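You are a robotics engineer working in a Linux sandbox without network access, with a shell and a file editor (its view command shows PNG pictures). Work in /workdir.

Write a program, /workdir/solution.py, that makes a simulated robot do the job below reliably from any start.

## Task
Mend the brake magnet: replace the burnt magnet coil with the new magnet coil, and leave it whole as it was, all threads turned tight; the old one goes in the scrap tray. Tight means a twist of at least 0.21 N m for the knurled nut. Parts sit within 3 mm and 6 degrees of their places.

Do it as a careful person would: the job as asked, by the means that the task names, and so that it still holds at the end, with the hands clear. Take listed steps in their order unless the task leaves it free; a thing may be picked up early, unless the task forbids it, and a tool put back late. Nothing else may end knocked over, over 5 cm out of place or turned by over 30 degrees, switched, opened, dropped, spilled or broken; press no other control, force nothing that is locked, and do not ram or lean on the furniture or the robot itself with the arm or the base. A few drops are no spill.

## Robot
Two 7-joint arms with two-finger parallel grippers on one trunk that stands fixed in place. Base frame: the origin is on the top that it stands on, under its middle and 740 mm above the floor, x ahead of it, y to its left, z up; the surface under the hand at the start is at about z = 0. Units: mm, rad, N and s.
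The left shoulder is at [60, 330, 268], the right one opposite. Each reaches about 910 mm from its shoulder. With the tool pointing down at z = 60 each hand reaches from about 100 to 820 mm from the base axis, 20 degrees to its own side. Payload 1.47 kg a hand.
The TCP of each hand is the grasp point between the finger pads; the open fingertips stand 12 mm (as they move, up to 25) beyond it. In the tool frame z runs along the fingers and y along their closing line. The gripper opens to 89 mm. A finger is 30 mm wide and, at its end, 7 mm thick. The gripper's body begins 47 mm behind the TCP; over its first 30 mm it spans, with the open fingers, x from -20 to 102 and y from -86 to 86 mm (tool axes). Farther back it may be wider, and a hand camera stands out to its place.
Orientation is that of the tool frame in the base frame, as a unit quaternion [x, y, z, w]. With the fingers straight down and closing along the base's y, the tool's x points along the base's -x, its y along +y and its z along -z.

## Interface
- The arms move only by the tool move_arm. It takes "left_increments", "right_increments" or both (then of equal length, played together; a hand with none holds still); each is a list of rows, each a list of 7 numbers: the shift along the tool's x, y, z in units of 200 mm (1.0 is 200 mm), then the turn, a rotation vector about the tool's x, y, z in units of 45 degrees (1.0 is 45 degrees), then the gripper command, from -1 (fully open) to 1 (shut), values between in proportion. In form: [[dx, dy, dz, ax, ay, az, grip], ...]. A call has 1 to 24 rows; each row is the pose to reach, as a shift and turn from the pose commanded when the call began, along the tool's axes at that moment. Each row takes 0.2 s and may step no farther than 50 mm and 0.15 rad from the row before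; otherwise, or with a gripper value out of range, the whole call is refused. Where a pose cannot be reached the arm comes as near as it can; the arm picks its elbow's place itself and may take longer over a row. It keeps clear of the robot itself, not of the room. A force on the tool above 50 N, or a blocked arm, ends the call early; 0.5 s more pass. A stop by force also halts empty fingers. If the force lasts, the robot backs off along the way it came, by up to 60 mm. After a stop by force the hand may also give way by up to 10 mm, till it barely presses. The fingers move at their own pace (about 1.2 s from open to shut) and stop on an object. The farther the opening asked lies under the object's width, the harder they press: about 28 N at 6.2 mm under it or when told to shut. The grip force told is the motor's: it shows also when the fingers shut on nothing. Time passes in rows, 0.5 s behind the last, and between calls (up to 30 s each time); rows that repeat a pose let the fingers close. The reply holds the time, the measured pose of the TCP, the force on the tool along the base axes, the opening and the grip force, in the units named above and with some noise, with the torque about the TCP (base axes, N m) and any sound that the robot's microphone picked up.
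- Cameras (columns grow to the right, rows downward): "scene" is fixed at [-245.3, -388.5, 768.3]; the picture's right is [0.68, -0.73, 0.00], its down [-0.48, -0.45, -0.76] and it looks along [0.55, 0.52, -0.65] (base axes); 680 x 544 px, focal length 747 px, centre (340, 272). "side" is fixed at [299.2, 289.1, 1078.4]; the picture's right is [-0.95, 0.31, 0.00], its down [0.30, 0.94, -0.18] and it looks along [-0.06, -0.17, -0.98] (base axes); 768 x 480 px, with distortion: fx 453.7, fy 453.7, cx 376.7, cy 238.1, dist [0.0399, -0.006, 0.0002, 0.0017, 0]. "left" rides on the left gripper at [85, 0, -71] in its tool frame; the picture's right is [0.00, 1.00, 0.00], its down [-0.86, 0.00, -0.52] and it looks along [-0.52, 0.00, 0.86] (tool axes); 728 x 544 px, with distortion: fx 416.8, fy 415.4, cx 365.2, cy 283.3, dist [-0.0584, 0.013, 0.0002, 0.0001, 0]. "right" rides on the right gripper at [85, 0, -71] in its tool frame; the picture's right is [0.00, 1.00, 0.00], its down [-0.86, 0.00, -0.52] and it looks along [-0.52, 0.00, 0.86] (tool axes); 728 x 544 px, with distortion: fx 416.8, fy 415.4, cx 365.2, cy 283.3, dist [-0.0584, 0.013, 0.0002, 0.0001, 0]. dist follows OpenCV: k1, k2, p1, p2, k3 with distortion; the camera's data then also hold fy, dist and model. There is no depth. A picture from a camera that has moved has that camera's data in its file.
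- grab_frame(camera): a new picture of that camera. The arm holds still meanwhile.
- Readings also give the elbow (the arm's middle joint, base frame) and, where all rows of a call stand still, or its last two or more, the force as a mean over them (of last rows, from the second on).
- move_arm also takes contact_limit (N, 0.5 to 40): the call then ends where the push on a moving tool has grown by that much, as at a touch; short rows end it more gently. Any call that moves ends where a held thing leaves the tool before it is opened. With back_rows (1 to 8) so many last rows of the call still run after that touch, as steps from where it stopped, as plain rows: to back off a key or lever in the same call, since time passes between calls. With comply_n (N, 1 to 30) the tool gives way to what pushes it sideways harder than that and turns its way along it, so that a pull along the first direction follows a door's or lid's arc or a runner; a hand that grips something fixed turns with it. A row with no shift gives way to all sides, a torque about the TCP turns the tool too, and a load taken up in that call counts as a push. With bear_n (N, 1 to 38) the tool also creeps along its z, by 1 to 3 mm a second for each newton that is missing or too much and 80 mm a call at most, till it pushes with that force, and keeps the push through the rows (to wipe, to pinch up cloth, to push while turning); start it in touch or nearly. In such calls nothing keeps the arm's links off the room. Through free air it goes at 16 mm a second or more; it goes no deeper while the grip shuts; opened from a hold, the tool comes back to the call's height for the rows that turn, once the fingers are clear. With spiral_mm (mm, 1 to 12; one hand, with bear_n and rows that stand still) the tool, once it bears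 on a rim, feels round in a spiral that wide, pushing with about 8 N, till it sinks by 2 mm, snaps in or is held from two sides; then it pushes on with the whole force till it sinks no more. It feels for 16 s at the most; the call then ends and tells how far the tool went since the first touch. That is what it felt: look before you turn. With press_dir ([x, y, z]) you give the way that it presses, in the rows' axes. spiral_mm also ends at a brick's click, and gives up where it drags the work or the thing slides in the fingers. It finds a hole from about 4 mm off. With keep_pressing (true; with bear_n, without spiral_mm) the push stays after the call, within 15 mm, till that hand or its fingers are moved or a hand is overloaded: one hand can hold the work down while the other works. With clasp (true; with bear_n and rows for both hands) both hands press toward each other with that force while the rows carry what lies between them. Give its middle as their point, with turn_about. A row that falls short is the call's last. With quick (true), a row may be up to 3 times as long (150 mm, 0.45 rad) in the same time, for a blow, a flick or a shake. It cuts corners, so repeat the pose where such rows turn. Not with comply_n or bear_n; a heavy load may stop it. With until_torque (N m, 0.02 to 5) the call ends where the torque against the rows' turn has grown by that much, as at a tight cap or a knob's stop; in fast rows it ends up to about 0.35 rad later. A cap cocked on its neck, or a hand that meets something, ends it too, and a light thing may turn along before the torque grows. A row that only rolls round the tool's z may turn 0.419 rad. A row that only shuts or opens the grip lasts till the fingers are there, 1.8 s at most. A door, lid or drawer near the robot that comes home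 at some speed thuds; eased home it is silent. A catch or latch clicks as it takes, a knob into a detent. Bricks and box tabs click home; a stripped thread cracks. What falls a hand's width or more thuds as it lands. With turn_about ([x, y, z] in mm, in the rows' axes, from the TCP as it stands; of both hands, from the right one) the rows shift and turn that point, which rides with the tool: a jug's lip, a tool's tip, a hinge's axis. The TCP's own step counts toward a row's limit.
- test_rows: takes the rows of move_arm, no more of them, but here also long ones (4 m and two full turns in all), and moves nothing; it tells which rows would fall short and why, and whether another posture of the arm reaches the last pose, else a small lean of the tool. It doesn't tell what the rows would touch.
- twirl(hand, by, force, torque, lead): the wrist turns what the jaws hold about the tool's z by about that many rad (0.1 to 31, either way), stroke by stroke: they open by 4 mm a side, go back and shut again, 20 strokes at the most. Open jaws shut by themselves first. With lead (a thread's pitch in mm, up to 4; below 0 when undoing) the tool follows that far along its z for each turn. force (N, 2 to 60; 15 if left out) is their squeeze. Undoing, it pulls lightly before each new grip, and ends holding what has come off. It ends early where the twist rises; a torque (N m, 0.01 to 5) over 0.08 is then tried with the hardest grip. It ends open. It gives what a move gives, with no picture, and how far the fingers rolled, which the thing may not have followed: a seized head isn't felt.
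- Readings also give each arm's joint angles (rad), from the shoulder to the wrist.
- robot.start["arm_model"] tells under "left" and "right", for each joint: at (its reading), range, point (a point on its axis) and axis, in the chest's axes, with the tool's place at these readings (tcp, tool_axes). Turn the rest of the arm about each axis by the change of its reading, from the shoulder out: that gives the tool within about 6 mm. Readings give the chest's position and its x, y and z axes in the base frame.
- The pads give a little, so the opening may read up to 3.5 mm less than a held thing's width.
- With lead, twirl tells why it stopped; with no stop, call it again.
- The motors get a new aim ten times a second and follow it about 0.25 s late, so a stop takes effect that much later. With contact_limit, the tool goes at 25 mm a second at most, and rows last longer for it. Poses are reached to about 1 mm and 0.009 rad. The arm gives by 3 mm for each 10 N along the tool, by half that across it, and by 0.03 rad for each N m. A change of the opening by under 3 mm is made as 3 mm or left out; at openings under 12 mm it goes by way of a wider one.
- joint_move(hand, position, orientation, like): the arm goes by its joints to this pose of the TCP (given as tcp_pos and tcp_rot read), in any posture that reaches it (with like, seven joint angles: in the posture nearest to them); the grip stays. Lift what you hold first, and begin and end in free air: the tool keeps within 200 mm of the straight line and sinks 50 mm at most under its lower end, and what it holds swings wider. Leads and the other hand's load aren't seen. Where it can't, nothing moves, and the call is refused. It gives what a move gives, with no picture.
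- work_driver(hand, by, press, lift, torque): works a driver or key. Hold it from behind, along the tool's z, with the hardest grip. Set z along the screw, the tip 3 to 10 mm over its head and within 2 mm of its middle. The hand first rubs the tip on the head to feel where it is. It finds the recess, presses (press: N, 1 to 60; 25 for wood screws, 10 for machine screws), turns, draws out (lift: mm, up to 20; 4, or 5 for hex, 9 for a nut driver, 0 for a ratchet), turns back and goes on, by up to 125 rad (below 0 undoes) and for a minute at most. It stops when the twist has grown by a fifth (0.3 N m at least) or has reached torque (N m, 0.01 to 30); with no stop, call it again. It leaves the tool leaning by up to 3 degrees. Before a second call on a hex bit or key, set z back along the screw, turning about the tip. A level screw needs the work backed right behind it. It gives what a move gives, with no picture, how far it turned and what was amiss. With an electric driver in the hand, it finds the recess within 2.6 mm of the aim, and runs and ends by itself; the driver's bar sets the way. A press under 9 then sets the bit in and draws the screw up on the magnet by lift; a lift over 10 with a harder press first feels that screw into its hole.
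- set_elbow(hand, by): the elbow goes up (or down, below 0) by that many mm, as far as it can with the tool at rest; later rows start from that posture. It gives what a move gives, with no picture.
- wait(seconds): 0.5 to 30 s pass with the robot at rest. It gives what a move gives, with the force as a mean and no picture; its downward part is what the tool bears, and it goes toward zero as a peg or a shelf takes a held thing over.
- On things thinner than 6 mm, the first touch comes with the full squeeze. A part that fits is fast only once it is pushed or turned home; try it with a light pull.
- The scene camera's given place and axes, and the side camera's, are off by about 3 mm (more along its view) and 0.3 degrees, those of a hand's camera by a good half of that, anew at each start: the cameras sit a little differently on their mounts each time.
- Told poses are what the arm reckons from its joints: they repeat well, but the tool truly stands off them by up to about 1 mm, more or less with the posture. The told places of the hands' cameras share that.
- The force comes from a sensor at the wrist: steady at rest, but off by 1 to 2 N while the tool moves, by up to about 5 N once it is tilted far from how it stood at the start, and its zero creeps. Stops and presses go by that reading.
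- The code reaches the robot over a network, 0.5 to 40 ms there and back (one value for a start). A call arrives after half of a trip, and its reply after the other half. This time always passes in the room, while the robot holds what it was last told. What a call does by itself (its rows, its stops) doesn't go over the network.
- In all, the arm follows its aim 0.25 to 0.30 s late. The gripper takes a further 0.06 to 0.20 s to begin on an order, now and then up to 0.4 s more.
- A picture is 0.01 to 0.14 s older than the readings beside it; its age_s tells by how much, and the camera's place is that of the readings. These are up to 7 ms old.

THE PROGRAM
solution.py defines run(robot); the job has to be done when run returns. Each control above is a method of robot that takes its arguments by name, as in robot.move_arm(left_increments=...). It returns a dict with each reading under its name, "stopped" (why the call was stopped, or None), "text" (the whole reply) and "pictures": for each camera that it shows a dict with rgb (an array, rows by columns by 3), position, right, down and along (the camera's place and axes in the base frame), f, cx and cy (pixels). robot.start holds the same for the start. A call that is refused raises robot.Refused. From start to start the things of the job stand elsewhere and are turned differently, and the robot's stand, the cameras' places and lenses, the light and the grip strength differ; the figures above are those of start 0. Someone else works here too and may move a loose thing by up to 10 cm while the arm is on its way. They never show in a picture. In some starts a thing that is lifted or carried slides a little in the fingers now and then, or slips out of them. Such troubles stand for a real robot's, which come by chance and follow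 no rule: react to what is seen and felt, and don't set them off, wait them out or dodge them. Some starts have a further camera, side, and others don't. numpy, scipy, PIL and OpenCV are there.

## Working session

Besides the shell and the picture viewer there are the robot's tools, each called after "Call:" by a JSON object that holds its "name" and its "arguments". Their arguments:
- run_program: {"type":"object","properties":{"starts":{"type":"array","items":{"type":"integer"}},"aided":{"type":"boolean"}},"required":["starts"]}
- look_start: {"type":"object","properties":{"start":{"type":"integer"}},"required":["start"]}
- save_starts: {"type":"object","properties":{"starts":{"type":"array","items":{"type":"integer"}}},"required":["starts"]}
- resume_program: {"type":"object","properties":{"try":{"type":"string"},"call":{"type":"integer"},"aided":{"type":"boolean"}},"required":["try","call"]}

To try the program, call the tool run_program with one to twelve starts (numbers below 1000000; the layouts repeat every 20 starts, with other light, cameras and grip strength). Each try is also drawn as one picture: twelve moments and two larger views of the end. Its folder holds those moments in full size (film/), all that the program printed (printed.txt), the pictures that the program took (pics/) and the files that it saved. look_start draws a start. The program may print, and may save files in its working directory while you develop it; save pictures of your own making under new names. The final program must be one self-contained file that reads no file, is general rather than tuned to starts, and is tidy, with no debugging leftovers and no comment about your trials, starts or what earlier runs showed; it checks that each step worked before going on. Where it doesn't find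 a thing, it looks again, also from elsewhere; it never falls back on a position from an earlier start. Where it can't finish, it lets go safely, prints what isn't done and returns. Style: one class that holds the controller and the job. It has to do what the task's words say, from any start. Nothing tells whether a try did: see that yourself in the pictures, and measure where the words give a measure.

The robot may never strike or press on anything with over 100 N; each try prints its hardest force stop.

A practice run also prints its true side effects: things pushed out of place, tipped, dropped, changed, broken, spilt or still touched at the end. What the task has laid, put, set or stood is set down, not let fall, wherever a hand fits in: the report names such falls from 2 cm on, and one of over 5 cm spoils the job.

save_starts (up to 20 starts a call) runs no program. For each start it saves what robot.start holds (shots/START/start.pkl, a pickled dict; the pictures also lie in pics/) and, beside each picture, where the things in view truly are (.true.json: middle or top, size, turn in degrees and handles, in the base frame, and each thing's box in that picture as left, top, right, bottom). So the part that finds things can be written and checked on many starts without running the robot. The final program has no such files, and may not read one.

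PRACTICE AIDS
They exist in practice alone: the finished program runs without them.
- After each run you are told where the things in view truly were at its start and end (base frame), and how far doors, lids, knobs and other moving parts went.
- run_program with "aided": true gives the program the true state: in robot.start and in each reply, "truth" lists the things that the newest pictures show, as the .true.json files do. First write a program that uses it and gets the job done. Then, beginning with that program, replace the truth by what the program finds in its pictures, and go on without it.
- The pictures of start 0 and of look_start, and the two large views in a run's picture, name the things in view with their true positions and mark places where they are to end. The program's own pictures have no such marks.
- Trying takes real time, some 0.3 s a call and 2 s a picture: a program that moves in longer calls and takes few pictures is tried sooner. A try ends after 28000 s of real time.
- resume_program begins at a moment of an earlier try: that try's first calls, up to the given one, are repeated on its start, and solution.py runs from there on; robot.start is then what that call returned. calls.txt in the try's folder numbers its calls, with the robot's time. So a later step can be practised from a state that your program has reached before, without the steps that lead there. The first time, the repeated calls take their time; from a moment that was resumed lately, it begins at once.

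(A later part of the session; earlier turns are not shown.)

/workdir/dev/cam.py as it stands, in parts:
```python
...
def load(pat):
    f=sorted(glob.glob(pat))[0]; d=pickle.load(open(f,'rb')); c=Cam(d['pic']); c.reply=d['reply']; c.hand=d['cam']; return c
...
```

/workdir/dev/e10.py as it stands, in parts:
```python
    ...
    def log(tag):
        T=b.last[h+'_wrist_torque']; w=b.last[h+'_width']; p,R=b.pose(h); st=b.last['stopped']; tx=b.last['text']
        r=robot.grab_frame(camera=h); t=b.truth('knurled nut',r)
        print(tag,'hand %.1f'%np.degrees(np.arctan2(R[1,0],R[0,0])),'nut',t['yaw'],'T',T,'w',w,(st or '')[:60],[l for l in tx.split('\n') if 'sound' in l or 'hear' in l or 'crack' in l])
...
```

View /workdir/view/a.png

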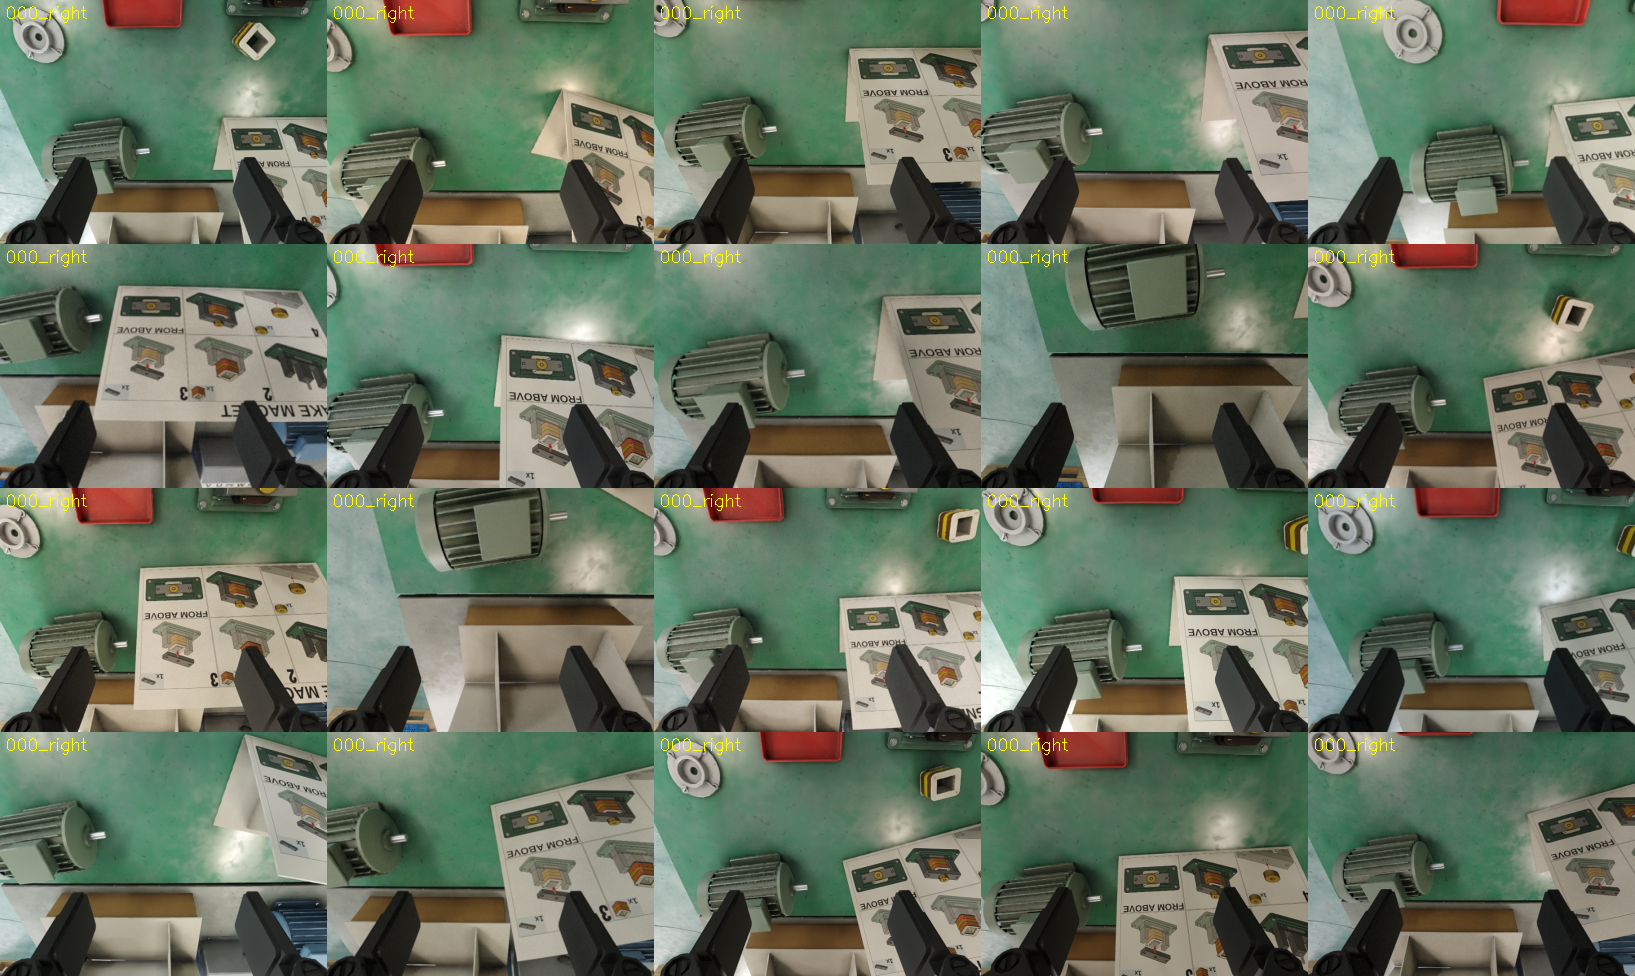

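```bash
cd /workdir && cat > src/a_head.py <<'E'
"""Mend the brake magnet: swap its burnt coil for the new one and close it up again.

Lengths are in mm. Poses are 4 x 4 matrices in the base frame. A part's own frame has its
origin in its middle, z up and x along the magnet's long side when it is in place.
"""
from types import SimpleNamespace as Record

import cv2
import numpy as np
from numpy.linalg import inv, norm
from scipy.spatial.transform import Rotation


def pose(x=0.0, y=0.0, z=0.0, yaw=0.0, pitch=0.0, roll=0.0):
    """A pose from a place and angles in degrees."""
    matrix = np.eye(4)
    matrix[:3, :3] = Rotation.from_euler("ZYX", [yaw, pitch, roll], degrees=True).as_matrix()
    matrix[:3, 3] = x, y, z
    return matrix


def screw(twist):
    """A pose from a shift and a rotation vector."""
    matrix = pose(*twist[:3])
    matrix[:3, :3] = Rotation.from_rotvec(twist[3:]).as_matrix()
    return matrix


def twist_of(matrix):
    """The shift and the rotation vector of a pose."""
    return np.r_[matrix[:3, 3], Rotation.from_matrix(matrix[:3, :3]).as_rotvec()]


def moved(matrix, points):
    return points @ matrix[:3, :3].T + matrix[:3, 3]


def wrapped(degrees):
    return (degrees + 180.0) % 360.0 - 180.0


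def angle_of(vector):
    return np.degrees(np.arctan2(vector[1], vector[0]))


def lattice(low, high, step):
    """Points that fill a box, its faces included."""
    axes = [np.linspace(a, b, int(np.ceil((b - a) / step)) + 1) for a, b in zip(low, high)]
    return np.stack(np.meshgrid(*axes, indexing="ij"), -1).reshape(-1, len(axes))


def face(top, colour, *rims):
    """The top face of a thing, as edge points and points of its coloured area.

    The first rim is the outline, the others are holes. Each is a rounded rectangle: (middle
    along x, half length, half width, corner radius, depth of the edge under the top, further
    depth of the edge that shows where the side is turned to the camera).
    """
    edges = []
    area = lattice(np.negative(rims[0][1:3]), rims[0][1:3], 1.5)
    for number, (middle, half_x, half_y, radius, depth, side) in enumerate(rims):
        sign = -1 if number else 1
        core = np.array([half_x, half_y]) - radius
        for quarter in range(4):
            start, end = (core * (-1, 1) ** np.array([(k + 1) // 2 + 1, 0]) for k in (0, 1))
        angles = np.linspace(0, 2 * np.pi, 721)
        normals = np.c_[np.cos(angles), np.sin(angles)]
        line = np.sign(normals.round(9)) * core + radius * normals
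        length = np.r_[0, np.cumsum(norm(np.diff(line, axis=0), axis=1))]
        count = max(12, 4 * int(length[-1] / 8))
        stations = (np.arange(count) + 0.5) * length[-1] / count
        x, y, angle = (np.interp(stations, length, values) for values in (*line.T, angles))
        zero = np.zeros(count)
        edges.append(np.c_[x + middle, y, zero + top - depth,
                           sign * np.cos(angle), sign * np.sin(angle), zero, zero + side])
        beyond = norm(np.maximum(abs(area - (middle, 0)) - core, 0), axis=1) - radius
        area = area[sign * beyond < -1.0]
    edges = np.vstack(edges)
    return Record(top=top, colour=colour, points=edges[:, :3], normals=edges[:, 3:6],
                  side=edges[:, 6], area=area)


FLANGE = (0, 27.0, 28.5, 8.0, 0.0, 2.0), (0, 14.75, 17.75, 1.5, 0.0, 0.0)
NUT = Record(name="knurled nut", size=np.array([29.0, 29.0, 14.0]), seat=109.0, grip=19.7, round=True,
             face=face(7.0, "brass", (0, 14.3, 14.3, 14.3, 0.8, 0), (0, 4.2, 4.2, 4.2, 0.7, 0)))
BAR = Record(name="keeper bar", size=np.array([112.0, 34.0, 16.0]), seat=94.0, grip=18.3, round=False,
             face=face(8.0, "steel", (0, 56.0, 17.0, 1.5, 0.7, 0), (0, 4.6, 4.6, 4.6, 1.0, 0),
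                       (49, 3.5, 3.5, 3.5, 1.0, 0), (-49, 3.5, 3.5, 3.5, 1.0, 0)))
OLD = Record(name="burnt coil", size=np.array([54.0, 57.0, 48.0]), seat=58.0, grip=17.0, round=False,
             face=face(24.0, "burnt", *FLANGE))
NEW = Record(name="new coil", size=OLD.size, seat=OLD.seat, grip=OLD.grip, round=False,
             face=face(24.0, "cream", *FLANGE))
TRAY = Record(name="scrap tray", size=np.array([150.0, 120.0, 30.0]), round=False,
              face=face(15.0, "red", (0, 75.0, 60.0, 10.0, 0.0, 0.0)))


class MagnetRepair:
    """The controller of both arms and the job that they do."""

E
sed -i '/for quarter in range(4):/,+1d' src/a_head.py
cat > src/b_vision.py <<'E'
    # ------------------------------------------------------------------ pictures

    @staticmethod
    def read_picture(picture, camera):
        """A view: the picture, its lens, its told pose and what colour each pixel has."""
        axes = np.array([picture["right"], picture["down"], picture["along"]], float).T
        told = pose(*picture["position"])
        told[:3, :3] = Rotation.from_matrix(axes).as_matrix()
        image = np.asarray(picture["rgb"], np.float32)
        red, green, blue = cv2.split(np.log(cv2.GaussianBlur(image, (0, 0), 0.8) + 6.0))
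        cool, warm = green - red, green - blue
        table = (cool > 0.16) & (warm > 0.25 * cool) & (warm < 1.05 * cool) & (green > 3.8)
        light = green - (np.median(green[table]) if table.any() else 4.8)
        plain = (abs(cool) < 0.17) & (warm > -0.12) & (warm < 0.3)
        colours = {"table": table,
                   "brass": (warm > 0.33) & (cool < 0.08) & (cool > -0.4) & (light > -0.9),
                   "red": (cool < -0.3) & (warm < 0.35) & (red > 4.0),
                   "cream": plain & (light > -0.05),
                   "steel": plain & (light > -0.8),
                   "burnt": (cool < 0.03) & (cool > -0.45) & (light < -0.35)}
        return Record(camera=camera, told=told, image=image, colours=colours,
                      focus=np.array([picture["f"], picture.get("fy", picture["f"])], float),
                      centre=np.array([picture["cx"], picture["cy"]], float),
                      dist=np.array(picture.get("dist", np.zeros(5)), float))

    def camera_pose(self, view):
        return view.told @ screw(self.camera_error[view.camera])

    def project(self, view, points, camera=None):
        """Pixels of base-frame points, and which of them lie in the picture."""
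        local = moved(inv(self.camera_pose(view) if camera is None else camera), points)
        x, y = np.moveaxis(local[..., :2] / np.maximum(local[..., 2:], 1.0), -1, 0)
        k1, k2, p1, p2, k3 = view.dist
        square = x * x + y * y
        gain = 1 + square * (k1 + square * (k2 + square * k3))
        pixels = np.stack([x * gain + 2 * p1 * x * y + p2 * (square + 2 * x * x),
                           y * gain + 2 * p2 * x * y + p1 * (square + 2 * y * y)], -1)
        pixels = pixels * view.focus + view.centre
        inside = np.all((pixels > 1) & (pixels < np.array(view.image.shape[1::-1]) - 2), -1)
        return pixels, inside & (local[..., 2] > 20) & (square < 2)

    def shows(self, view, colour, points):
        """For each point, whether the view has that colour in its line of sight."""
        pixels, inside = self.project(view, points)
        column, row = np.moveaxis(np.where(inside[..., None], pixels, 0).round().astype(int), -1, 0)
        return inside & view.colours[colour][row, column]

    def detect(self, view, face, height, low, high, yaws):
        """The best matches (score, pose) of a face on a thing whose middle is at this height.

        The picture is redrawn as seen from straight above, in the face's plane and between the
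        corners low and high, and searched for the face's edges and colour at each of the yaws.
        """
        step = 1.5
        half = int(norm(face.points[:, :2], axis=1).max() / step) + 2
        xs, ys = (np.arange(a - half * step, b + half * step, step) for a, b in zip(low, high))
        plane = np.stack(np.meshgrid(xs, ys, [height + face.top]), -1)[:, :, 0]
        colour = self.shows(view, face.colour, plane).astype(np.float32)
        if colour.sum() < 0.3 * len(face.area):
            return []
        pixels, inside = self.project(view, plane)
        picture = cv2.remap(np.sqrt(view.image), pixels.astype(np.float32), None, cv2.INTER_LINEAR,
                            borderMode=cv2.BORDER_REPLICATE)
        picture = cv2.GaussianBlur(picture, (0, 0), 0.8)
        slope = cv2.Sobel(picture, -1, 1, 0) + 1j * cv2.Sobel(picture, -1, 0, 1)
        field = (slope ** 2).sum(-1) * inside
        field /= abs(field) + 30.0
        layers = [layer.astype(np.float32) for layer in (field.real, field.imag)] + [colour]

        def respond(layer, points, weights):
            kernel = np.zeros((2 * half + 1, 2 * half + 1), np.float32)
            column, row = (points / step + half).round().astype(int).T
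            np.add.at(kernel, (row, column), weights / len(points))
            return cv2.filter2D(layer, -1, kernel, borderType=cv2.BORDER_CONSTANT)

        best, best_yaw = np.zeros(colour.shape), np.zeros(colour.shape)
        for yaw in yaws:
            turn = pose(yaw=yaw)[:2, :2].T
            points = face.points[:, :2] @ turn
            direction = (face.normals[:, :2] @ turn @ (1, 1j)) ** 2
            edges = respond(layers[0], points, direction.real) + respond(layers[1], points, direction.imag)
            score = edges * respond(layers[2], face.area @ turn, 1.0)
            best_yaw[score > best] = yaw
            best = np.maximum(best, score)
        peaks = (best > 0.3) & (best >= cv2.dilate(best, np.ones((half, half))))
        matches = [(best[r, c], pose(xs[c], ys[r], height, best_yaw[r, c])) for r, c in np.argwhere(peaks)]
        return sorted(matches, key=lambda match: -match[0])[:3]

    def trace_edges(self, view, face, where, reach):
        """Find the face's edges in a view within reach of where they are expected.

        Returns the model points, the pixels found, the edges' normals in mm per pixel and weights.
        """
        eye = moved(inv(where), self.camera_pose(view)[:3, 3])
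        facing = ((eye - face.points) * face.normals).sum(1) > 0
        points = face.points - np.outer(facing * face.side, (0, 0, 1))
        offsets = np.arange(-reach - 0.6, reach + 0.61, 0.1)
        along = np.cross(face.normals, (0, 0, 1))
        probes = (points[:, None, None] + offsets[:, None, None] * face.normals[:, None, None]
                  + np.linspace(-1, 1, 5)[:, None] * along[:, None, None])
        pixels, inside = self.project(view, moved(where, probes))
        profile = cv2.remap(np.sqrt(view.image), pixels.reshape(len(points), -1, 2).astype(np.float32),
                            None, cv2.INTER_LINEAR).reshape(*inside.shape, 3).mean(2)
        middle = pixels[:, :, 2]
        scale = norm(middle[:, -1] - middle[:, 0], axis=1) / (offsets[-1] - offsets[0])
        width = max(1.5, 8.0 / np.median(scale))
        smooth = cv2.GaussianBlur(profile, (0, 1), width, borderType=cv2.BORDER_REPLICATE)
        contrast = norm(np.gradient(smooth, axis=1), axis=2) * width * 2.5
        peak = np.argmax(contrast * np.exp(-0.5 * (offsets / reach) ** 2), axis=1)
        rows = np.arange(len(points))
        for _ in range(4):
            around = np.clip(peak[:, None] + (-1, 0, 1), 0, len(offsets) - 1)
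            peak = around[rows, np.argmax(contrast[rows[:, None], around], axis=1)]
        tangent = pixels[rows, peak, -1] - pixels[rows, peak, 0]
        normal = tangent[:, ::-1] * (1, -1) / (norm(tangent, axis=1) * scale + 1e-9)[:, None]
        strength = contrast[rows, peak] ** 2
        weight = strength / (strength + 1.0) * inside.all((1, 2))
        return points, middle[rows, peak], normal, weight

    def fit(self, views, faces, start, spread, reach=4.0, calibrate=False):
        """Refine a pose so that the faces' edges meet those in the views: (pose, quality).

        faces holds (face, its pose in the fitted frame) and spread how far each of the six
        pose values may stray. With calibrate, the camera's mounting error is fitted as well.
        """
        camera = views[0].camera
        prior = np.r_[spread, [2.0] * 3 + [0.004] * 3 if calibrate else []] ** -2.0
        values = np.zeros(len(prior))

        def misses(values, traces):
            where = start @ screw(values[:6])
            error = screw(values[6:] if calibrate else self.camera_error[camera])
            return np.concatenate([
                ((self.project(view, moved(where @ mount, points), view.told @ error)[0] - found) * normal).sum(1)
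                for view, mount, points, found, normal, _ in traces])

        for reach in (reach, 0.6 * reach, 0.3 * reach + 0.4, 0.9, 0.7):
            traces = [(view, mount, *self.trace_edges(view, shape, start @ screw(values[:6]) @ mount, reach))
                      for view in views for shape, mount in faces]
            strength = np.concatenate([trace[-1] for trace in traces])
            for _ in range(3):
                miss = misses(values, traces)
                slopes = np.array([misses(values + step, traces) - miss for step in 1e-4 * np.eye(len(values))]) / 1e-4
                weighted = slopes * strength / (1 + (miss / (0.35 * reach)) ** 2) / 0.5 ** 2
                values -= np.linalg.solve(weighted @ slopes.T + np.diag(prior), weighted @ miss + prior * values)
            if calibrate:
                self.camera_error[camera] = values[6:].copy()
        self.dbg = traces, misses(values, traces)
        return start @ screw(values[:6]), np.mean(strength * (abs(misses(values, traces)) < 0.5))

E
cat > dev/off.py <<'E'
import sys,glob,pickle,time,json
import numpy as np, cv2
from collections import defaultdict
np.set_printoptions(precision=2,suppress=True,linewidth=200)
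exec(open('src/a_head.py').read()+open('src/b_vision.py').read())
M=MagnetRepair(); M.camera_error=defaultdict(lambda:np.zeros(6))
def V(pat):
    d=pickle.load(open(sorted(glob.glob(pat))[0],'rb')); return M.read_picture(d['pic'],d['cam'])
def S(T):
    e=Rotation.from_matrix(T[:3,:3]).as_euler('ZYX',degrees=True); return f'{T[:3,3]} {e}'
def draw(view,faces,T,sc=1):
    im=cv2.cvtColor(view.image.astype(np.uint8),cv2.COLOR_RGB2BGR)
    if sc!=1: im=cv2.resize(im,None,fx=sc,fy=sc,interpolation=cv2.INTER_CUBIC)
    for f,m in faces:
        uv,_=M.project(view,moved(T@m,f.points))
        for u in uv: cv2.circle(im,tuple(((u+0.5)*sc-0.5).round().astype(int).tolist()),1,(0,0,255),-1)
    return im
I=np.eye(4)
E
cat > dev/t1.py <<'E'
exec(open('dev/off.py').read())
faces=[(NUT.face,pose(z=109)),(BAR.face,pose(z=94))]
for name,vs in (('R',[V(f'runs/006_start0/snap_00{i}*') for i in range(3,9)]),('R4',[V(f'runs/006_start0/snap_00{i}*') for i in (4,5,6,7)]),('R3',[V(f'runs/006_start0/snap_00{i}*') for i in (5,6,7)])):
    M.camera_error['right']=np.zeros(6)
    t=time.time()
    T,q=M.fit(vs,faces,pose(246,101,0,91),[5,5,1,.002,.002,.1],calibrate=True)
    print(name,S(T),q,M.camera_error['right'][:3],np.degrees(M.camera_error['right'][3:]),time.time()-t)
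    for v in vs:
        T1,q=M.fit([v],faces,T,[5,5,.01,.0002,.0002,.1]); print('   ',S(T1),round(q,2))
M.camera_error['right']=np.zeros(6)
T,q=M.fit([V(f'runs/006_start0/snap_00{i}*') for i in range(3,9)],faces,pose(246,101,0,91),[5,5,1,.002,.002,.1],calibrate=True)
for pat,P,T0 in (('003',NUT,pose(400,-60,7)),('004',NUT,pose(400,-60,7)),('005',BAR,pose(245,100,94,90)),('006',BAR,pose(245,100,94,90)),('009',BAR,pose(350,230,8,90)),('010',BAR,pose(350,230,8,90)),('011',OLD,pose(245,100,58,90)),('012',OLD,pose(245,100,58,90)),('014',OLD,pose(250,-150,28,90)),('014',TRAY,pose(250,-150,15,90)),('015',TRAY,pose(250,-150,15,90)),('005',NEW,pose(334,75,24,144)),('018',NEW,pose(334,75,24,144)),('019',NEW,pose(334,75,24,144)),('020',NEW,pose(334,75,24,144)),('023',NEW,pose(245,100,58,90)),('024',NEW,pose(245,100,58,90)),('027',BAR,pose(245,100,94,90))):
    v=V(f'runs/007_start0/snap_{pat}*')
    T1,q=M.fit([v],[(P.face,I)],T0,[5,5,.3,.002,.002,.1]); T2,q2=M.fit([v],[(P.face,I)],T0,[5,5,5,.1,.1,.1]); print(pat,P.name,S(T1),round(q,2),' free:',S(T2),round(q2,2))
E
python3 dev/t1.py; tail -30 runs/007_start0/printed.txt | cut -c1-200
```

```text
R [244.21 100.06  -0.09] [90.04  0.    0.01] 0.6811112981179576 [-0.94 -0.07 -0.07] [-0.08  0.14  0.1 ] 0.8877480030059814
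    [244.19 100.03  -0.09] [89.95  0.    0.01] 0.71
    [244.18 100.23  -0.09] [90.07  0.    0.01] 0.66
    [244.24 100.21  -0.09] [89.97  0.    0.01] 0.67
    [244.24 100.01  -0.09] [90.1   0.    0.01] 0.75
    [244.12  99.98  -0.09] [90.02  0.    0.01] 0.68
    [244.3   99.86  -0.09] [90.06  0.    0.01] 0.65
R4 [244.17 100.13  -0.09] [90.05  0.01  0.01] 0.6914812374421769 [-0.97 -0.08 -0.11] [-0.07  0.13  0.1 ] 0.592463493347168
    [244.12 100.27  -0.09] [90.06  0.01  0.01] 0.66
    [244.19 100.14  -0.09] [89.97  0.01  0.01] 0.68
    [244.19 100.04  -0.09] [90.1   0.01  0.01] 0.76
    [244.17 100.02  -0.09] [90.04  0.01  0.01] 0.68
R3 [244.17 100.2   -0.12] [90.11 -0.04  0.01] 0.7034374022087838 [-0.7   0.29 -0.36] [0.1  0.   0.01] 0.4557926654815674
    [244.18 100.21  -0.12] [90.11 -0.04  0.01] 0.69
    [244.16 100.2   -0.12] [90.1  -0.04  0.01] 0.77
    [244.17 100.16  -0.12] [90.11 -0.04  0.01] 0.68
003 knurled nut [399.63 -60.05   6.97] [-5.92  0.   -0.  ] 0.87  free: [399.64 -62.93   2.16] [-0.04  1.11 -2.05] 0.82
004 knurled nut [399.73 -60.02   6.98] [-4.58  0.   -0.  ] 0.83  free: [399.71 -62.58   0.83] [-0.69  0.68 -2.41] 0.85
005 keeper bar [244.06  99.9   93.85] [90.06 -0.07  0.  ] 0.75  free: [244.06 100.05  94.3 ] [90.08 -0.53  0.06] 0.74
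006 keeper bar [244.18  99.87  93.86] [90.06  0.02 -0.01] 0.65  free: [244.2   99.76  93.69] [90.06  0.14 -0.25] 0.65
009 keeper bar [349.41 230.41   7.42] [90.2  -0.07  0.  ] 0.54  free: [349.73 228.77   3.71] [90.38  2.2  -0.21] 0.69
010 keeper bar [350.18 229.96   7.55] [90.51 -0.03 -0.  ] 0.58  free: [351.14 229.8    5.36] [ 90.22  -1.27 -10.99] 0.82
011 burnt coil [244.33  99.83  57.58] [89.88 -0.04 -0.  ] 0.59  free: [244.15  99.37  56.44] [90.18 -1.72  0.2 ] 0.55
012 burnt coil [243.63  99.51  57.23] [89.83 -0.02 -0.01] 0.64  free: [243.79  98.76  56.7 ] [90.14  0.28 -0.47] 0.68
014 burnt coil [ 248.51 -150.32   27.35] [89.85 -0.05 -0.01] 0.78  free: [ 248.66 -150.73   26.83] [90.05  0.06 -0.47] 0.81
014 scrap tray [ 249.12 -152.97   12.49] [90.38 -0.61  0.04] 0.53  free: [ 248.97 -152.86   12.78] [89.97 -1.51 -0.07] 0.69
015 scrap tray [ 249.57 -148.51   13.85] [90.22 -0.22 -0.01] 0.81  free: [ 251.07 -149.59    9.66] [90.14  2.4   0.19] 0.72
005 new coil [333.19  75.01  23.51] [144.23  -0.11  -0.02] 0.78  free: [333.75  74.47  22.29] [144.51  -0.28  -0.61] 0.84
018 new coil [333.02  74.87  23.59] [144.23   0.07   0.  ] 0.85  free: [333.1   74.76  23.21] [144.26   0.87   0.09] 0.96
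019 new coil [332.76  75.06  23.41] [144.29   0.1   -0.  ] 0.8  free: [332.74  75.14  23.11] [144.2    0.44  -0.19] 0.87
020 new coil [332.36  75.39  23.1 ] [143.81   0.02   0.02] 0.73  free: [331.28  76.32  22.12] [143.99  -0.64   0.25] 0.8
023 new coil [244.75  99.63  57.38] [90.35 -0.03  0.  ] 0.65  free: [244.32  98.1   56.32] [89.84  0.62  0.37] 0.73
024 new coil [244.75 100.07  57.6 ] [89.85 -0.05  0.  ] 0.69  free: [244.74 100.    57.28] [89.85 -0.37  0.01] 0.74
027 keeper bar [244.22 100.59  93.85] [89.91 -0.02 -0.  ] 0.61  free: [244.22 100.52  93.72] [89.9   0.04 -0.12] 0.6
  err  [-0.1   0.2  -4.27] [-0.002  0.001 -0.002]
[stroke 35.2] t=104.1 p=[244.7 100.3 135.6] yaw=138.5 z=[ 0.002 -0.001 -1.   ] F=[-1.4, 0.3, -10.3] T=[0.01, 0.02, 0.04] w=28.8 g=27.9 q=[0.88, 0.119, 0.291, 2.187, -0.049, 0.841, -1.215] el=[101.7, -
  err  [-0.3   0.3  -4.31] [-0.001 -0.002  0.002]
[stroke 38.4] t=110.3 p=[245.7 100.5 140.2] yaw=138.2 z=[-0.002  0.001 -1.   ] F=[0.3, 0.5, -0.8] T=[-0.08, 0.02, -0.01] w=29.2 g=27.6 q=[0.785, 0.115, 0.386, 2.18, -0.056, 0.855, -1.208] el=[104.0, -
  err  [ 0.7   0.5  -0.34] [ 0.001  0.002 -0.004]
[] t=111.6 p=[245.7 100.1 160.8] yaw=138.2 z=[-0.002  0.001 -1.   ] F=[0.1, 0.2, -0.7] T=[-0.04, 0.0, 0.0] w=29.2 g=27.6 q=[0.78, 0.08, 0.389, 2.155, -0.038, 0.911, -1.22] el=[96.9, -264.9, 556.0] sto
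   TEXT: ["right joints allow a turn about the tool's z of: [4.712, -2.967]", "stopped in row 8 (right hand): the force on the tool changed by as much as was asked; the commanded pose now lies on the 
[set nut] t=117.8 p=[400.4 -59.7  26.3] yaw=90.0 z=[ 0.    -0.003 -1.   ] F=[-0.4, -0.1, 0.4] T=[-0.02, 0.0, 0.01] w=29.2 g=28.4 q=[0.625, 0.265, 0.044, 2.379, -0.026, 0.499, -0.881] el=[162.1, -254.0
[bar] t=126.0 p=[245.1  99.7 111.5] yaw=90.1 z=[-0.003  0.003 -1.   ] F=[-0.1, 0.8, -0.2] T=[0.15, -0.02, 0.03] w=34.0 g=27.9 q=[0.838, 0.164, 0.332, 2.215, -0.07, 0.771, -0.358] el=[111.9, -246.9, 54
[] t=128.6 p=[245.2  99.9 150.4] yaw=90.0 z=[-0.001  0.004 -1.   ] F=[-0.3, 0.2, -4.6] T=[-0.03, -0.05, 0.01] w=34.0 g=27.7 q=[0.827, 0.093, 0.34, 2.173, -0.035, 0.878, -0.382] el=[98.9, -261.9, 555.1
   TEXT: ["right joints allow a turn about the tool's z of: [4.014, -2.967]", "stopped in row 9 (right hand): the force on the tool changed by as much as was asked; the commanded pose now lies on the 
[set bar] t=135.4 p=[350.5 230.1  25.4] yaw=90.0 z=[-0.003  0.003 -1.   ] F=[0.2, 0.4, -3.5] T=[0.07, 0.02, 0.01] w=34.0 g=28.3 q=[0.915, 0.803, 0.229, 1.492, -0.209, 0.869, -0.36] el=[200.9, -128.1, 
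[old] t=145.7 p=[244.3 100.1  74.1] yaw=90.0 z=[ 0.006  0.    -1.   ] F=[0.2, 0.5, -0.1] T=[-0.06, 0.02, -0.01] w=56.7 g=27.8 q=[0.836, 0.244, 0.333, 2.239, -0.136, 0.674, -0.304] el=[127.2, -230.2, 5
[] t=148.7 p=[244.9 100.5 169.3] yaw=90.0 z=[ 0.006  0.    -1.   ] F=[0.1, 0.4, -3.8] T=[-0.03, 0.01, 0.0] w=56.7 g=27.7 q=[0.808, 0.066, 0.365, 2.145, -0.035, 0.934, -0.377] el=[94.2, -268.0, 557.0] 
   TEXT: ["right joints allow a turn about the tool's z of: [4.363, -2.967]", "stopped in row 8 (right hand): the force on the tool changed by as much as was asked; the commanded pose now lies on the 
[set old] t=154.8 p=[ 249.2 -149.9   44.1] yaw=90.0 z=[ 0.006  0.    -1.   ] F=[0.0, 0.0, -3.4] T=[0.0, 0.0, 0.0] w=56.7 g=27.9 q=[0.705, -0.302, 0.072, 2.985, 0.038, 0.456, -0.831] el=[29.0, -350.8, 
[] t=168.8 p=[334.9  74.9  40.5] yaw=-36.2 z=[-0.003 -0.001 -1.   ] F=[0.2, 0.3, -0.3] T=[-0.05, 0.04, 0.0] w=74.8 g=0.0 q=[0.805, 0.37, 0.169, 2.164, -0.101, 0.618, 1.677] el=[161.0, -212.9, 522.2] s
[new] t=170.6 p=[333.8  75.1  40.2] yaw=-36.2 z=[-0.005 -0.003 -1.   ] F=[0.1, 0.4, -0.1] T=[-0.05, 0.03, 0.0] w=56.7 g=27.9 q=[0.806, 0.37, 0.169, 2.162, -0.101, 0.621, 1.679] el=[160.3, -211.9, 521.
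[] t=173.8 p=[334.9  74.7 169.5] yaw=-36.2 z=[-0.005 -0.003 -1.   ] F=[0.0, 0.1, -3.7] T=[-0.02, -0.01, -0.01] w=56.7 g=27.9 q=[0.78, 0.133, 0.199, 2.056, -0.03, 0.96, 1.627] el=[117.1, -258.9, 551.9]
[] t=178.4 p=[245.3  99.5 131.7] yaw=89.7 z=[-0.006  0.    -1.   ] F=[0.3, 0.3, -3.7] T=[-0.06, 0.04, 0.0] w=56.7 g=27.8 q=[0.764, 0.129, 0.405, 2.192, -0.061, 0.833, -0.358] el=[108.1, -256.0, 552.0]
   TEXT: ["right joints allow a turn about the tool's z of: [3.491, -3.316]", "stopped in row 17 (right hand): the force on the tool changed by as much as was asked; the commanded pose now lies on the
[coil in] t=182.3 p=[245.4 100.2  74.4] yaw=89.7 z=[-0.006  0.    -1.   ] F=[0.0, 0.0, -2.4] T=[-0.08, 0.02, 0.01] w=56.7 g=27.9 q=[0.841, 0.246, 0.323, 2.234, -0.117, 0.679, -0.318] el=[127.0, -230.1
[bar] t=190.6 p=[350.1 229.8  25.6] yaw=89.7 z=[-0.003  0.    -1.   ] F=[1.2, -0.3, 1.5] T=[-0.31, 0.01, 0.04] w=34.0 g=27.7 q=[0.887, 0.808, 0.267, 1.489, -0.246, 0.876, -0.333] el=[205.1, -130.0, 43
   TEXT: ["right joints allow a turn about the tool's z of: [3.491, -2.793]", "stopped in row 15 (right hand): the force on the tool changed by as much as was asked; the commanded pose now lies on the
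[bar in] t=197.8 p=[244.7 100.  111.6] yaw=89.7 z=[-0.003  0.    -1.   ] F=[0.2, 0.1, -3.4] T=[-0.07, 0.05, 0.0] w=34.0 g=27.8 q=[0.78, 0.168, 0.391, 2.211, -0.086, 0.777, -0.34] el=[115.1, -248.0, 54
[nut] t=205.6 p=[401.  -58.9  26.7] yaw=89.7 z=[-0.006  0.    -1.   ] F=[-0.4, 0.6, -0.2] T=[-0.03, -0.03, -0.01] w=29.2 g=27.2 q=[0.506, 0.271, 0.159, 2.374, -0.08, 0.506, -0.838] el=[167.8, -260.9, 
[] t=209.6 p=[245.4 100.1 150.1] yaw=140.1 z=[ 0.  0. -1.] F=[0.0, 0.4, -0.8] T=[-0.07, 0.01, 0.0] w=29.2 g=28.1 q=[0.726, 0.101, 0.445, 2.169, -0.056, 0.883, -1.241] el=[101.9, -262.0, 555.0] stop=No
   TEXT: ["right joints allow a turn about the tool's z of: [4.363, -1.745]", "stopped in row 7 (right hand): the force on the tool changed by as much as was asked; the commanded pose now lies on the 
[nut on] t=211.5 p=[245.  100.1 140.8] yaw=140.0 z=[-0.002  0.001 -1.   ] F=[-0.9, 1.0, -0.3] T=[-0.02, 0.04, 0.0] w=29.2 g=27.5 q=[0.726, 0.117, 0.445, 2.18, -0.065, 0.857, -1.232] el=[106.1, -258.9,
real 170.46113777160645
```

```bash
cd /workdir && grep -h "commanded pose" runs/00[5-9]_start0/printed.txt runs/01*/printed.txt | sed 's/.*stopped in/stopped in/' | sed 's/row [0-9]*/row N/' | sort | uniq -c | sort -rn | head -8 | cut -c1-500
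python3 - <<'E'
import re
s=open('/workdir/src/b_vision.py').read()
s=s.replace("profile = cv2.remap(np.sqrt(view.image), pixels.reshape(len(points), -1, 2).astype(np.float32),","profile = cv2.remap(view.image, pixels.reshape(len(points), -1, 2).astype(np.float32),")
s=s.replace("strength = contrast[rows, peak] ** 2\n        weight = strength / (strength + 1.0)","strength = contrast[rows, peak] ** 2 / (profile.mean((1, 2)) + 10)\n        weight = strength / (strength + 4.0)")
open('/workdir/src/b_vision.py','w').write(s)
E
cat > dev/t2.py <<'E'
exec(open('dev/off.py').read())
faces=[(NUT.face,pose(z=109)),(BAR.face,pose(z=94))]
vs=[V(f'runs/006_start0/snap_00{i}*') for i in range(3,9)]
T,q=M.fit(vs,faces,pose(246,101,0,91),[5,5,1,.002,.002,.1],calibrate=True)
print(S(T),q,M.camera_error['right'][:3],np.degrees(M.camera_error['right'][3:]))
def rep(T,faces):
    traces,miss=M.dbg; i=0; out=[]
    for k,(view,mount,points,found,normal,w) in enumerate(traces):
        f=faces[k%len(faces)][0]; m=miss[i:i+len(points)]; i+=len(points)
        W=T@mount
        a,_=M.project(view,moved(W,points)); b,_=M.project(view,moved(W,points+f.normals*0.1)); sg=np.sign(((b-a)*normal).sum(1))
        eye=moved(inv(W),M.camera_pose(view)[:3,3]); d=(eye-points)[:,:2]; d/=norm(d,axis=1)[:,None]; fc=(d*f.normals[:,:2]).sum(1)
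        outer=(points[:,:2]*f.normals[:,:2]).sum(1)>10
        outer&=~((abs(points[:,1])<5)&(abs(abs(points[:,0])-49)<5))
        s=f.colour
        for nm,mk in (('out',outer),('hole',~outer)):
            for n2,k2 in (('near',fc>.5),('side',abs(fc)<=.5),('far',fc<-.5)):
                kk=mk&k2&(w>.3)&(abs(m)<1)
                s+=f' {nm}/{n2} {-np.median((m*sg)[kk]) if kk.any() else 9:5.2f}({w[mk&k2].mean():.1f})'
        out.append(s)
    for o in sorted(out): print('   ',o)
rep(T,faces)
for pat,P,T0 in (('003',NUT,pose(400,-60,7)),('004',NUT,pose(400,-60,7)),('005',BAR,pose(245,100,94,90)),('006',BAR,pose(245,100,94,90)),('009',BAR,pose(350,230,8,90)),('010',BAR,pose(350,230,8,90)),('011',OLD,pose(245,100,58,90)),('012',OLD,pose(245,100,58,90)),('014',OLD,pose(250,-150,28,90)),('014',TRAY,pose(250,-150,15,90)),('015',TRAY,pose(250,-150,15,90)),('005',NEW,pose(334,75,24,144)),('018',NEW,pose(334,75,24,144)),('019',NEW,pose(334,75,24,144)),('020',NEW,pose(334,75,24,144)),('023',NEW,pose(245,100,58,90)),('024',NEW,pose(245,100,58,90))):
    v=V(f'runs/007_start0/snap_{pat}*')
    T1,q=M.fit([v],[(P.face,I)],T0,[5,5,.01,.0002,.0002,.1]); print(pat,S(T1)[:34],round(q,2),end=''); rep(T1,[(P.face,I)])
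E
python3 dev/t2.py
```

```text
     14 stopped in row N (right hand): the force on the tool changed by as much as was asked; the commanded pose now lies on the row's line, as far along as the tool got"]
     14 stopped in row N (right hand): the force on the tool changed by as much as was asked; the commanded pose now lies on the row's line, as far along as the tool got
      3 stopped in row N (right hand): the force on the tool passed its limit at 50 N (the readings are from after the stop); the commanded pose is now the measured one']
      2 stopped in row N (right hand): the torque grew by the amount asked; the commanded pose is now the measured one']
      2 stopped in row N (right hand): the torque grew by the amount asked; the commanded pose is now the measured one
      2 stopped in row N (right hand): the force on the tool passed its limit at 50 N (the readings are from after the stop); the commanded pose is now the measured one
      1 stopped in row N (right hand): the held thing left the tool; the commanded pose is now the measured one']
      1 stopped in row N (right hand): the held thing left the tool; the commanded pose is now the measured one
[244.23 100.05  -0.1 ] [90.03  0.   -0.  ] 0.6726770600300324 [-0.95 -0.14 -0.2 ] [-0.1   0.14  0.1 ]
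    brass out/near  0.11(1.0) out/side  0.20(0.9) out/far  0.36(0.9) hole/near -0.32(1.0) hole/side -0.14(1.0) hole/far  0.04(0.8)
    brass out/near  0.20(1.0) out/side  0.29(0.9) out/far  0.46(0.9) hole/near -0.33(1.0) hole/side -0.15(1.0) hole/far  0.09(0.8)
    brass out/near  0.39(1.0) out/side  0.30(0.9) out/far -0.10(0.9) hole/near -0.35(1.0) hole/side -0.15(1.0) hole/far -0.30(1.0)
    brass out/near  0.41(0.9) out/side  0.39(0.9) out/far  0.07(0.8) hole/near  0.02(1.0) hole/side -0.20(1.0) hole/far -0.21(0.6)
    brass out/near  0.49(0.9) out/side  0.39(0.9) out/far  0.12(0.9) hole/near -0.08(1.0) hole/side -0.10(1.0) hole/far -0.16(0.8)
    brass out/near  0.59(0.9) out/side  0.14(0.9) out/far -0.21(0.9) hole/near  0.00(1.0) hole/side  0.00(1.0) hole/far -0.20(1.0)
    steel out/near  0.07(0.9) out/side -0.01(0.8) out/far -0.42(0.2) hole/near -0.28(0.8) hole/side  0.50(0.7) hole/far  0.16(0.7)
    steel out/near  0.09(0.9) out/side  0.08(0.9) out/far -0.11(0.4) hole/near  0.40(0.6) hole/side -0.50(0.8) hole/far -0.44(1.0)
    steel out/near -0.00(1.0) out/side -0.02(0.7) out/far -0.03(0.6) hole/near  0.22(0.6) hole/side -0.60(0.7) hole/far -0.17(1.0)
    steel out/near -0.03(0.9) out/side -0.01(0.9) out/far  0.05(1.0) hole/near -0.63(0.6) hole/side  0.34(0.7) hole/far -0.20(0.9)
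    steel out/near -0.10(1.0) out/side -0.21(0.8) out/far -0.02(0.5) hole/near  0.21(0.6) hole/side -0.29(0.7) hole/far -0.06(1.0)
    steel out/near -0.42(0.9) out/side -0.01(0.9) out/far  0.09(0.7) hole/near -0.16(0.8) hole/side  0.50(0.8) hole/far  0.16(0.6)
003 [399.64 -60.22   7.  ] [-9.51  0.  0.87    brass out/near -0.05(1.0) out/side -0.18(1.0) out/far -0.18(0.9) hole/near -0.31(1.0) hole/side -0.49(1.0) hole/far -0.58(1.0)
004 [399.77 -59.97   7.  ] [-4.02  0.  0.85    brass out/near -0.06(1.0) out/side -0.27(1.0) out/far  0.01(0.9) hole/near -0.36(1.0) hole/side -0.17(1.0) hole/far -0.23(1.0)
005 [244.06 100.    94.  ] [90.07 -0.  0.71    steel out/near -0.13(0.9) out/side  0.00(0.8) out/far -0.17(0.9) hole/near -0.52(0.7) hole/side  0.35(1.0) hole/far -0.27(0.9)
006 [244.18 100.03  94.  ] [90.07 -0.  0.63    steel out/near -0.02(0.9) out/side -0.10(0.9) out/far -0.08(0.7) hole/near -0.51(0.8) hole/side  0.30(1.0) hole/far  0.16(0.9)
009 [349.37 230.62   8.  ] [90.2 -0.   0.45    steel out/near -0.14(0.9) out/side -0.51(0.9) out/far -0.46(0.7) hole/near -0.17(0.9) hole/side  0.10(1.0) hole/far -0.09(1.0)
010 [350.24 229.89   8.  ] [90.53 -0.  0.52    steel out/near -0.06(0.9) out/side -0.35(0.9) out/far -0.57(0.3) hole/near  0.23(0.9) hole/side  0.10(1.0) hole/far -0.59(1.0)
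011 [244.34  99.79  58.  ] [90.06 -0.  0.48    burnt out/near -0.15(0.9) out/side -0.18(0.8) out/far -0.57(0.9) hole/near -0.60(0.8) hole/side  0.30(1.0) hole/far -0.61(0.9)
012 [243.98 100.29  58.  ] [90.44 -0.  0.44    burnt out/near -0.27(0.8) out/side -0.25(0.8) out/far -0.58(0.6) hole/near -0.18(0.2) hole/side  0.23(0.9) hole/far -0.34(0.7)
014 [ 248.48 -149.96   28.  ] [89.82 - 0.74    burnt out/near -0.09(0.9) out/side -0.21(0.9) out/far -0.51(0.8) hole/near -0.49(0.9) hole/side  0.39(0.8) hole/far -0.10(1.0)
014 [ 249.15 -148.56   15.  ] [89.95 - 0.65    red out/near -0.10(0.9) out/side -0.10(0.5) out/far -0.29(0.9) hole/near  9.00(nan) hole/side  9.00(nan) hole/far  9.00(nan)
015 [ 249.5  -148.37   15.  ] [90.26 - 0.68    red out/near -0.20(1.0) out/side -0.32(0.9) out/far -0.33(0.9) hole/near  9.00(nan) hole/side  9.00(nan) hole/far  9.00(nan)
005 [332.93  75.33  24.  ] [144.22  -0 0.73    cream out/near -0.61(1.0) out/side -0.18(1.0) out/far -0.18(1.0) hole/near  0.47(0.9) hole/side  0.32(1.0) hole/far  0.12(1.0)
018 [333.21  74.74  24.  ] [144.34   0 0.9    cream out/near -0.30(1.0) out/side -0.10(1.0) out/far -0.21(1.0) hole/near  0.35(1.0) hole/side  0.30(1.0) hole/far  0.20(1.0)
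019 [333.05  74.84  24.  ] [144.44   0 0.75    cream out/near -0.27(1.0) out/side -0.19(1.0) out/far -0.36(1.0) hole/near  0.84(0.9) hole/side  0.19(0.9) hole/far  0.07(1.0)
020 [333.09  74.48  24.  ] [143.92   0 0.58    cream out/near -0.41(1.0) out/side -0.33(0.8) out/far -0.48(1.0) hole/near -0.53(0.9) hole/side -0.04(0.8) hole/far -0.07(1.0)
023 [244.85 100.47  58.  ] [90.12 -0.  0.59    cream out/near -0.45(1.0) out/side -0.27(0.9) out/far -0.37(0.8) hole/near -0.62(0.1) hole/side  0.03(0.9) hole/far -0.06(1.0)
024 [244.75 100.39  58.  ] [89.75 -0.  0.62    cream out/near -0.48(1.0) out/side -0.18(0.9) out/far -0.32(0.9) hole/near -0.21(0.3) hole/side -0.29(1.0) hole/far -0.02(1.0)/workdir/dev/t2.py:19: RuntimeWarning: Mean of empty slice.
  s+=f' {nm}/{n2} {-np.median((m*sg)[kk]) if kk.any() else 9:5.2f}({w[mk&k2].mean():.1f})'
numpy/_core/_methods.py:144: RuntimeWarning: invalid value encountered in scalar divide
  ret = ret.dtype.type(ret / rcount)
```

```bash
cd /workdir && sed -i 's/^FLANGE = .*/FLANGE = (0, 26.8, 28.3, 8.0, 0.1, 1.7), (0, 14.6, 17.6, 1.5, 0.0, 0.0)/; s/(0, 56.0, 17.0, 1.5, 0.7, 0)/(0, 55.9, 16.9, 1.5, 0.7, 0)/' src/a_head.py && cat > dev/t3.py <<'E'
exec(open('dev/off.py').read())
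for s in range(20):
    d=pickle.load(open(f'shots/{s}/start.pkl','rb')); th={}
    for f in glob.glob(f'shots/{s}/pics/*.true.json'):
        for t in json.load(open(f))['things']:
            if 'centre' in t: th[t['name']]=t
    th.setdefault('scrap tray',{'centre':np.add(th['knurled nut']['centre'],(5,-250,0)),'yaw':90})
    for cam in d['pictures']:
        v=M.read_picture(d['pictures'][cam],cam); t=time.time(); o=f'{s:2d} {cam:5s}'
        for P,n,h,yaws in ((NUT,'knurled nut',109,[0]),(NEW,'magnet coil',24,np.arange(0,180,6)),(TRAY,'scrap tray',15,np.arange(0,180,3))):
            ms=M.detect(v,P.face,h,(0,-500),(600,500),yaws)
            o+=' |'+P.name[:4]+' '+' '.join(f"{sc:.2f}"+('*' if norm(T[:2,3]-th[n]['centre'][:2])<12 else f'@{T[0,3]:.0f},{T[1,3]:.0f}')+(f"({wrapped(2*(angle_of(T[:,0])-th[n]['yaw']))/2:.0f})" if P is not NUT else '') for sc,T in ms)
        if len(o)>30: print(o,f'{time.time()-t:.1f}s')
E
python3 dev/t3.py
```

```text
 0 scene |knur 0.71* |new  0.82*(0) |scra 0.38*(0) 6.8s
 0 right |knur  |new  0.92*(0) |scra  5.8s
 0 left  |knur 0.47@586,338 0.46@524,370 |new  0.88*(0) |scra  1.7s
 0 side  |knur 0.68* |new  0.87*(0) |scra 0.74*(0) 5.8s
 1 scene |knur 0.65* 0.40@536,364 |new  0.90*(1) |scra 0.74*(0) 5.4s
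 1 left  |knur 0.33* |new   |scra  1.6s
 1 side  |knur 0.60* |new  0.91*(1) |scra 0.64*(0) 5.4s
 2 scene |knur 0.71* |new  0.89*(3) |scra  7.9s
 2 side  |knur 0.67* 0.38@368,307 |new  0.88*(-3) |scra 0.71*(0) 8.0s
 3 scene |knur 0.35* |new  0.91*(1) |scra 0.75*(0) 6.4s
 3 side  |knur 0.54* |new  0.88*(1) |scra 0.67*(0) 5.5s
 4 scene |knur 0.63* 0.45@435,70 0.32@498,8 |new  0.91*(-1) |scra 0.62*(0) 5.6s
 4 left  |knur 0.39@452,56 |new   |scra  2.1s
 4 side  |knur 0.70* |new  0.90*(-1) |scra 0.81*(0) 6.1s
 5 scene |knur 0.73* 0.32@416,188 |new  0.89*(0) |scra  5.0s
 5 left  |knur 0.49@442,238 |new   |scra  1.8s
 5 side  |knur 0.72* 0.44@452,234 |new  0.93*(0) |scra 0.76*(-0) 5.0s
 6 scene |knur  |new  0.88*(0) |scra 0.79*(0) 5.3s
 6 left  |knur 0.34@480,330 |new   |scra  1.6s
 6 side  |knur 0.65* |new  0.83*(0) |scra 0.75*(0) 5.0s
 7 scene |knur 0.59* 0.33@406,265 |new  0.83*(1) |scra 0.42*(0) 4.9s
 7 side  |knur 0.68* 0.42@404,286 |new  0.90*(1) |scra 0.77*(0) 5.3s
 8 scene |knur 0.75* |new  0.89*(-3) |scra  1.7s
 8 side  |knur 0.66* 0.43@372,330 |new  0.91*(3) |scra 0.67*(-0) 6.2s
 9 scene |knur 0.77* 0.33@482,284 0.30@555,235 |new  0.93*(-1) |scra 0.78*(0) 6.4s
 9 right |knur  |new  0.77*(-1) |scra  6.5s
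 9 left  |knur 0.56@486,283 0.40@555,240 |new  0.91*(-1) |scra  1.9s
 9 side  |knur 0.69* 0.30@500,274 |new  0.90*(-1) |scra 0.73*(0) 7.3s
10 scene |knur 0.65* 0.42@393,158 0.34@453,91 |new  0.90*(0) 0.34@308,-450(-78) |scra 0.72*(0) 6.9s
10 left  |knur 0.31@411,138 |new  0.55*(0) |scra  2.2s
10 side  |knur 0.62* |new  0.91*(0) |scra 0.74*(0) 5.8s
11 scene |knur 0.67* |new  0.88*(1) 0.35@412,242(43) |scra 0.69*(-0) 7.0s
11 side  |knur 0.68* 0.40@376,236 |new  0.53*(1) 0.32@562,-94(43) 0.30@80,28(67) |scra 0.71*(-0) 7.5s
12 scene |knur 0.70* 0.32@436,404 |new  0.84*(0) |scra 0.67*(0) 7.5s
12 right |knur  |new  0.93*(0) |scra  7.5s
12 left  |knur 0.31@446,462 |new  0.36*(0) |scra  2.2s
12 side  |knur 0.62* |new  0.89*(0) |scra 0.70*(0) 7.2s
13 scene |knur 0.74* 0.35@446,130 |new  0.86*(0) |scra  6.9s
13 left  |knur 0.46@460,162 |new  0.91*(0) |scra  2.2s
13 side  |knur 0.73* 0.46@458,166 |new  0.91*(0) |scra 0.71*(0) 7.5s
14 scene |knur 0.71* 0.33@506,200 |new  0.95*(1) |scra 0.78*(0) 7.1s
14 side  |knur 0.67* 0.42@442,223 |new  0.86*(1) |scra 0.73*(0) 7.1s
15 scene |knur 0.60* |new  0.43*(0) |scra  5.8s
15 side  |knur 0.61* |new  0.88*(0) |scra 0.68*(-0) 5.0s
16 scene |knur 0.66* |new  0.89*(1) 0.37@564,512(-65) |scra 0.78*(-0) 5.4s
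16 side  |knur 0.63* 0.52@412,358 |new   |scra 0.47*(-0) 5.0s
17 scene |knur 0.77* 0.53@432,288 0.33@514,244 |new  0.89*(2) 0.33@303,-360(-88) |scra 0.79*(0) 5.2s
17 right |knur  |new  0.90*(2) |scra  6.8s
17 left  |knur 0.53@450,284 |new  0.92*(2) |scra  1.8s
17 side  |knur 0.68* 0.38@454,270 |new  0.89*(2) |scra 0.73*(0) 5.4s
18 scene |knur 0.68* 0.30@562,88 |new  0.82*(1) 0.36@297,-443(49) |scra 0.70*(0) 5.1s
18 left  |knur 0.54@489,140 0.45@549,88 |new   |scra  1.6s
18 side  |knur 0.67* |new  0.91*(1) |scra 0.75*(0) 8.0s
19 scene |knur 0.70* 0.43@321,349 |new  0.52*(-2) |scra 0.79*(0) 8.9s
19 side  |knur 0.65* 0.32@340,319 |new  0.89*(-2) |scra 0.77*(0) 6.3s
```

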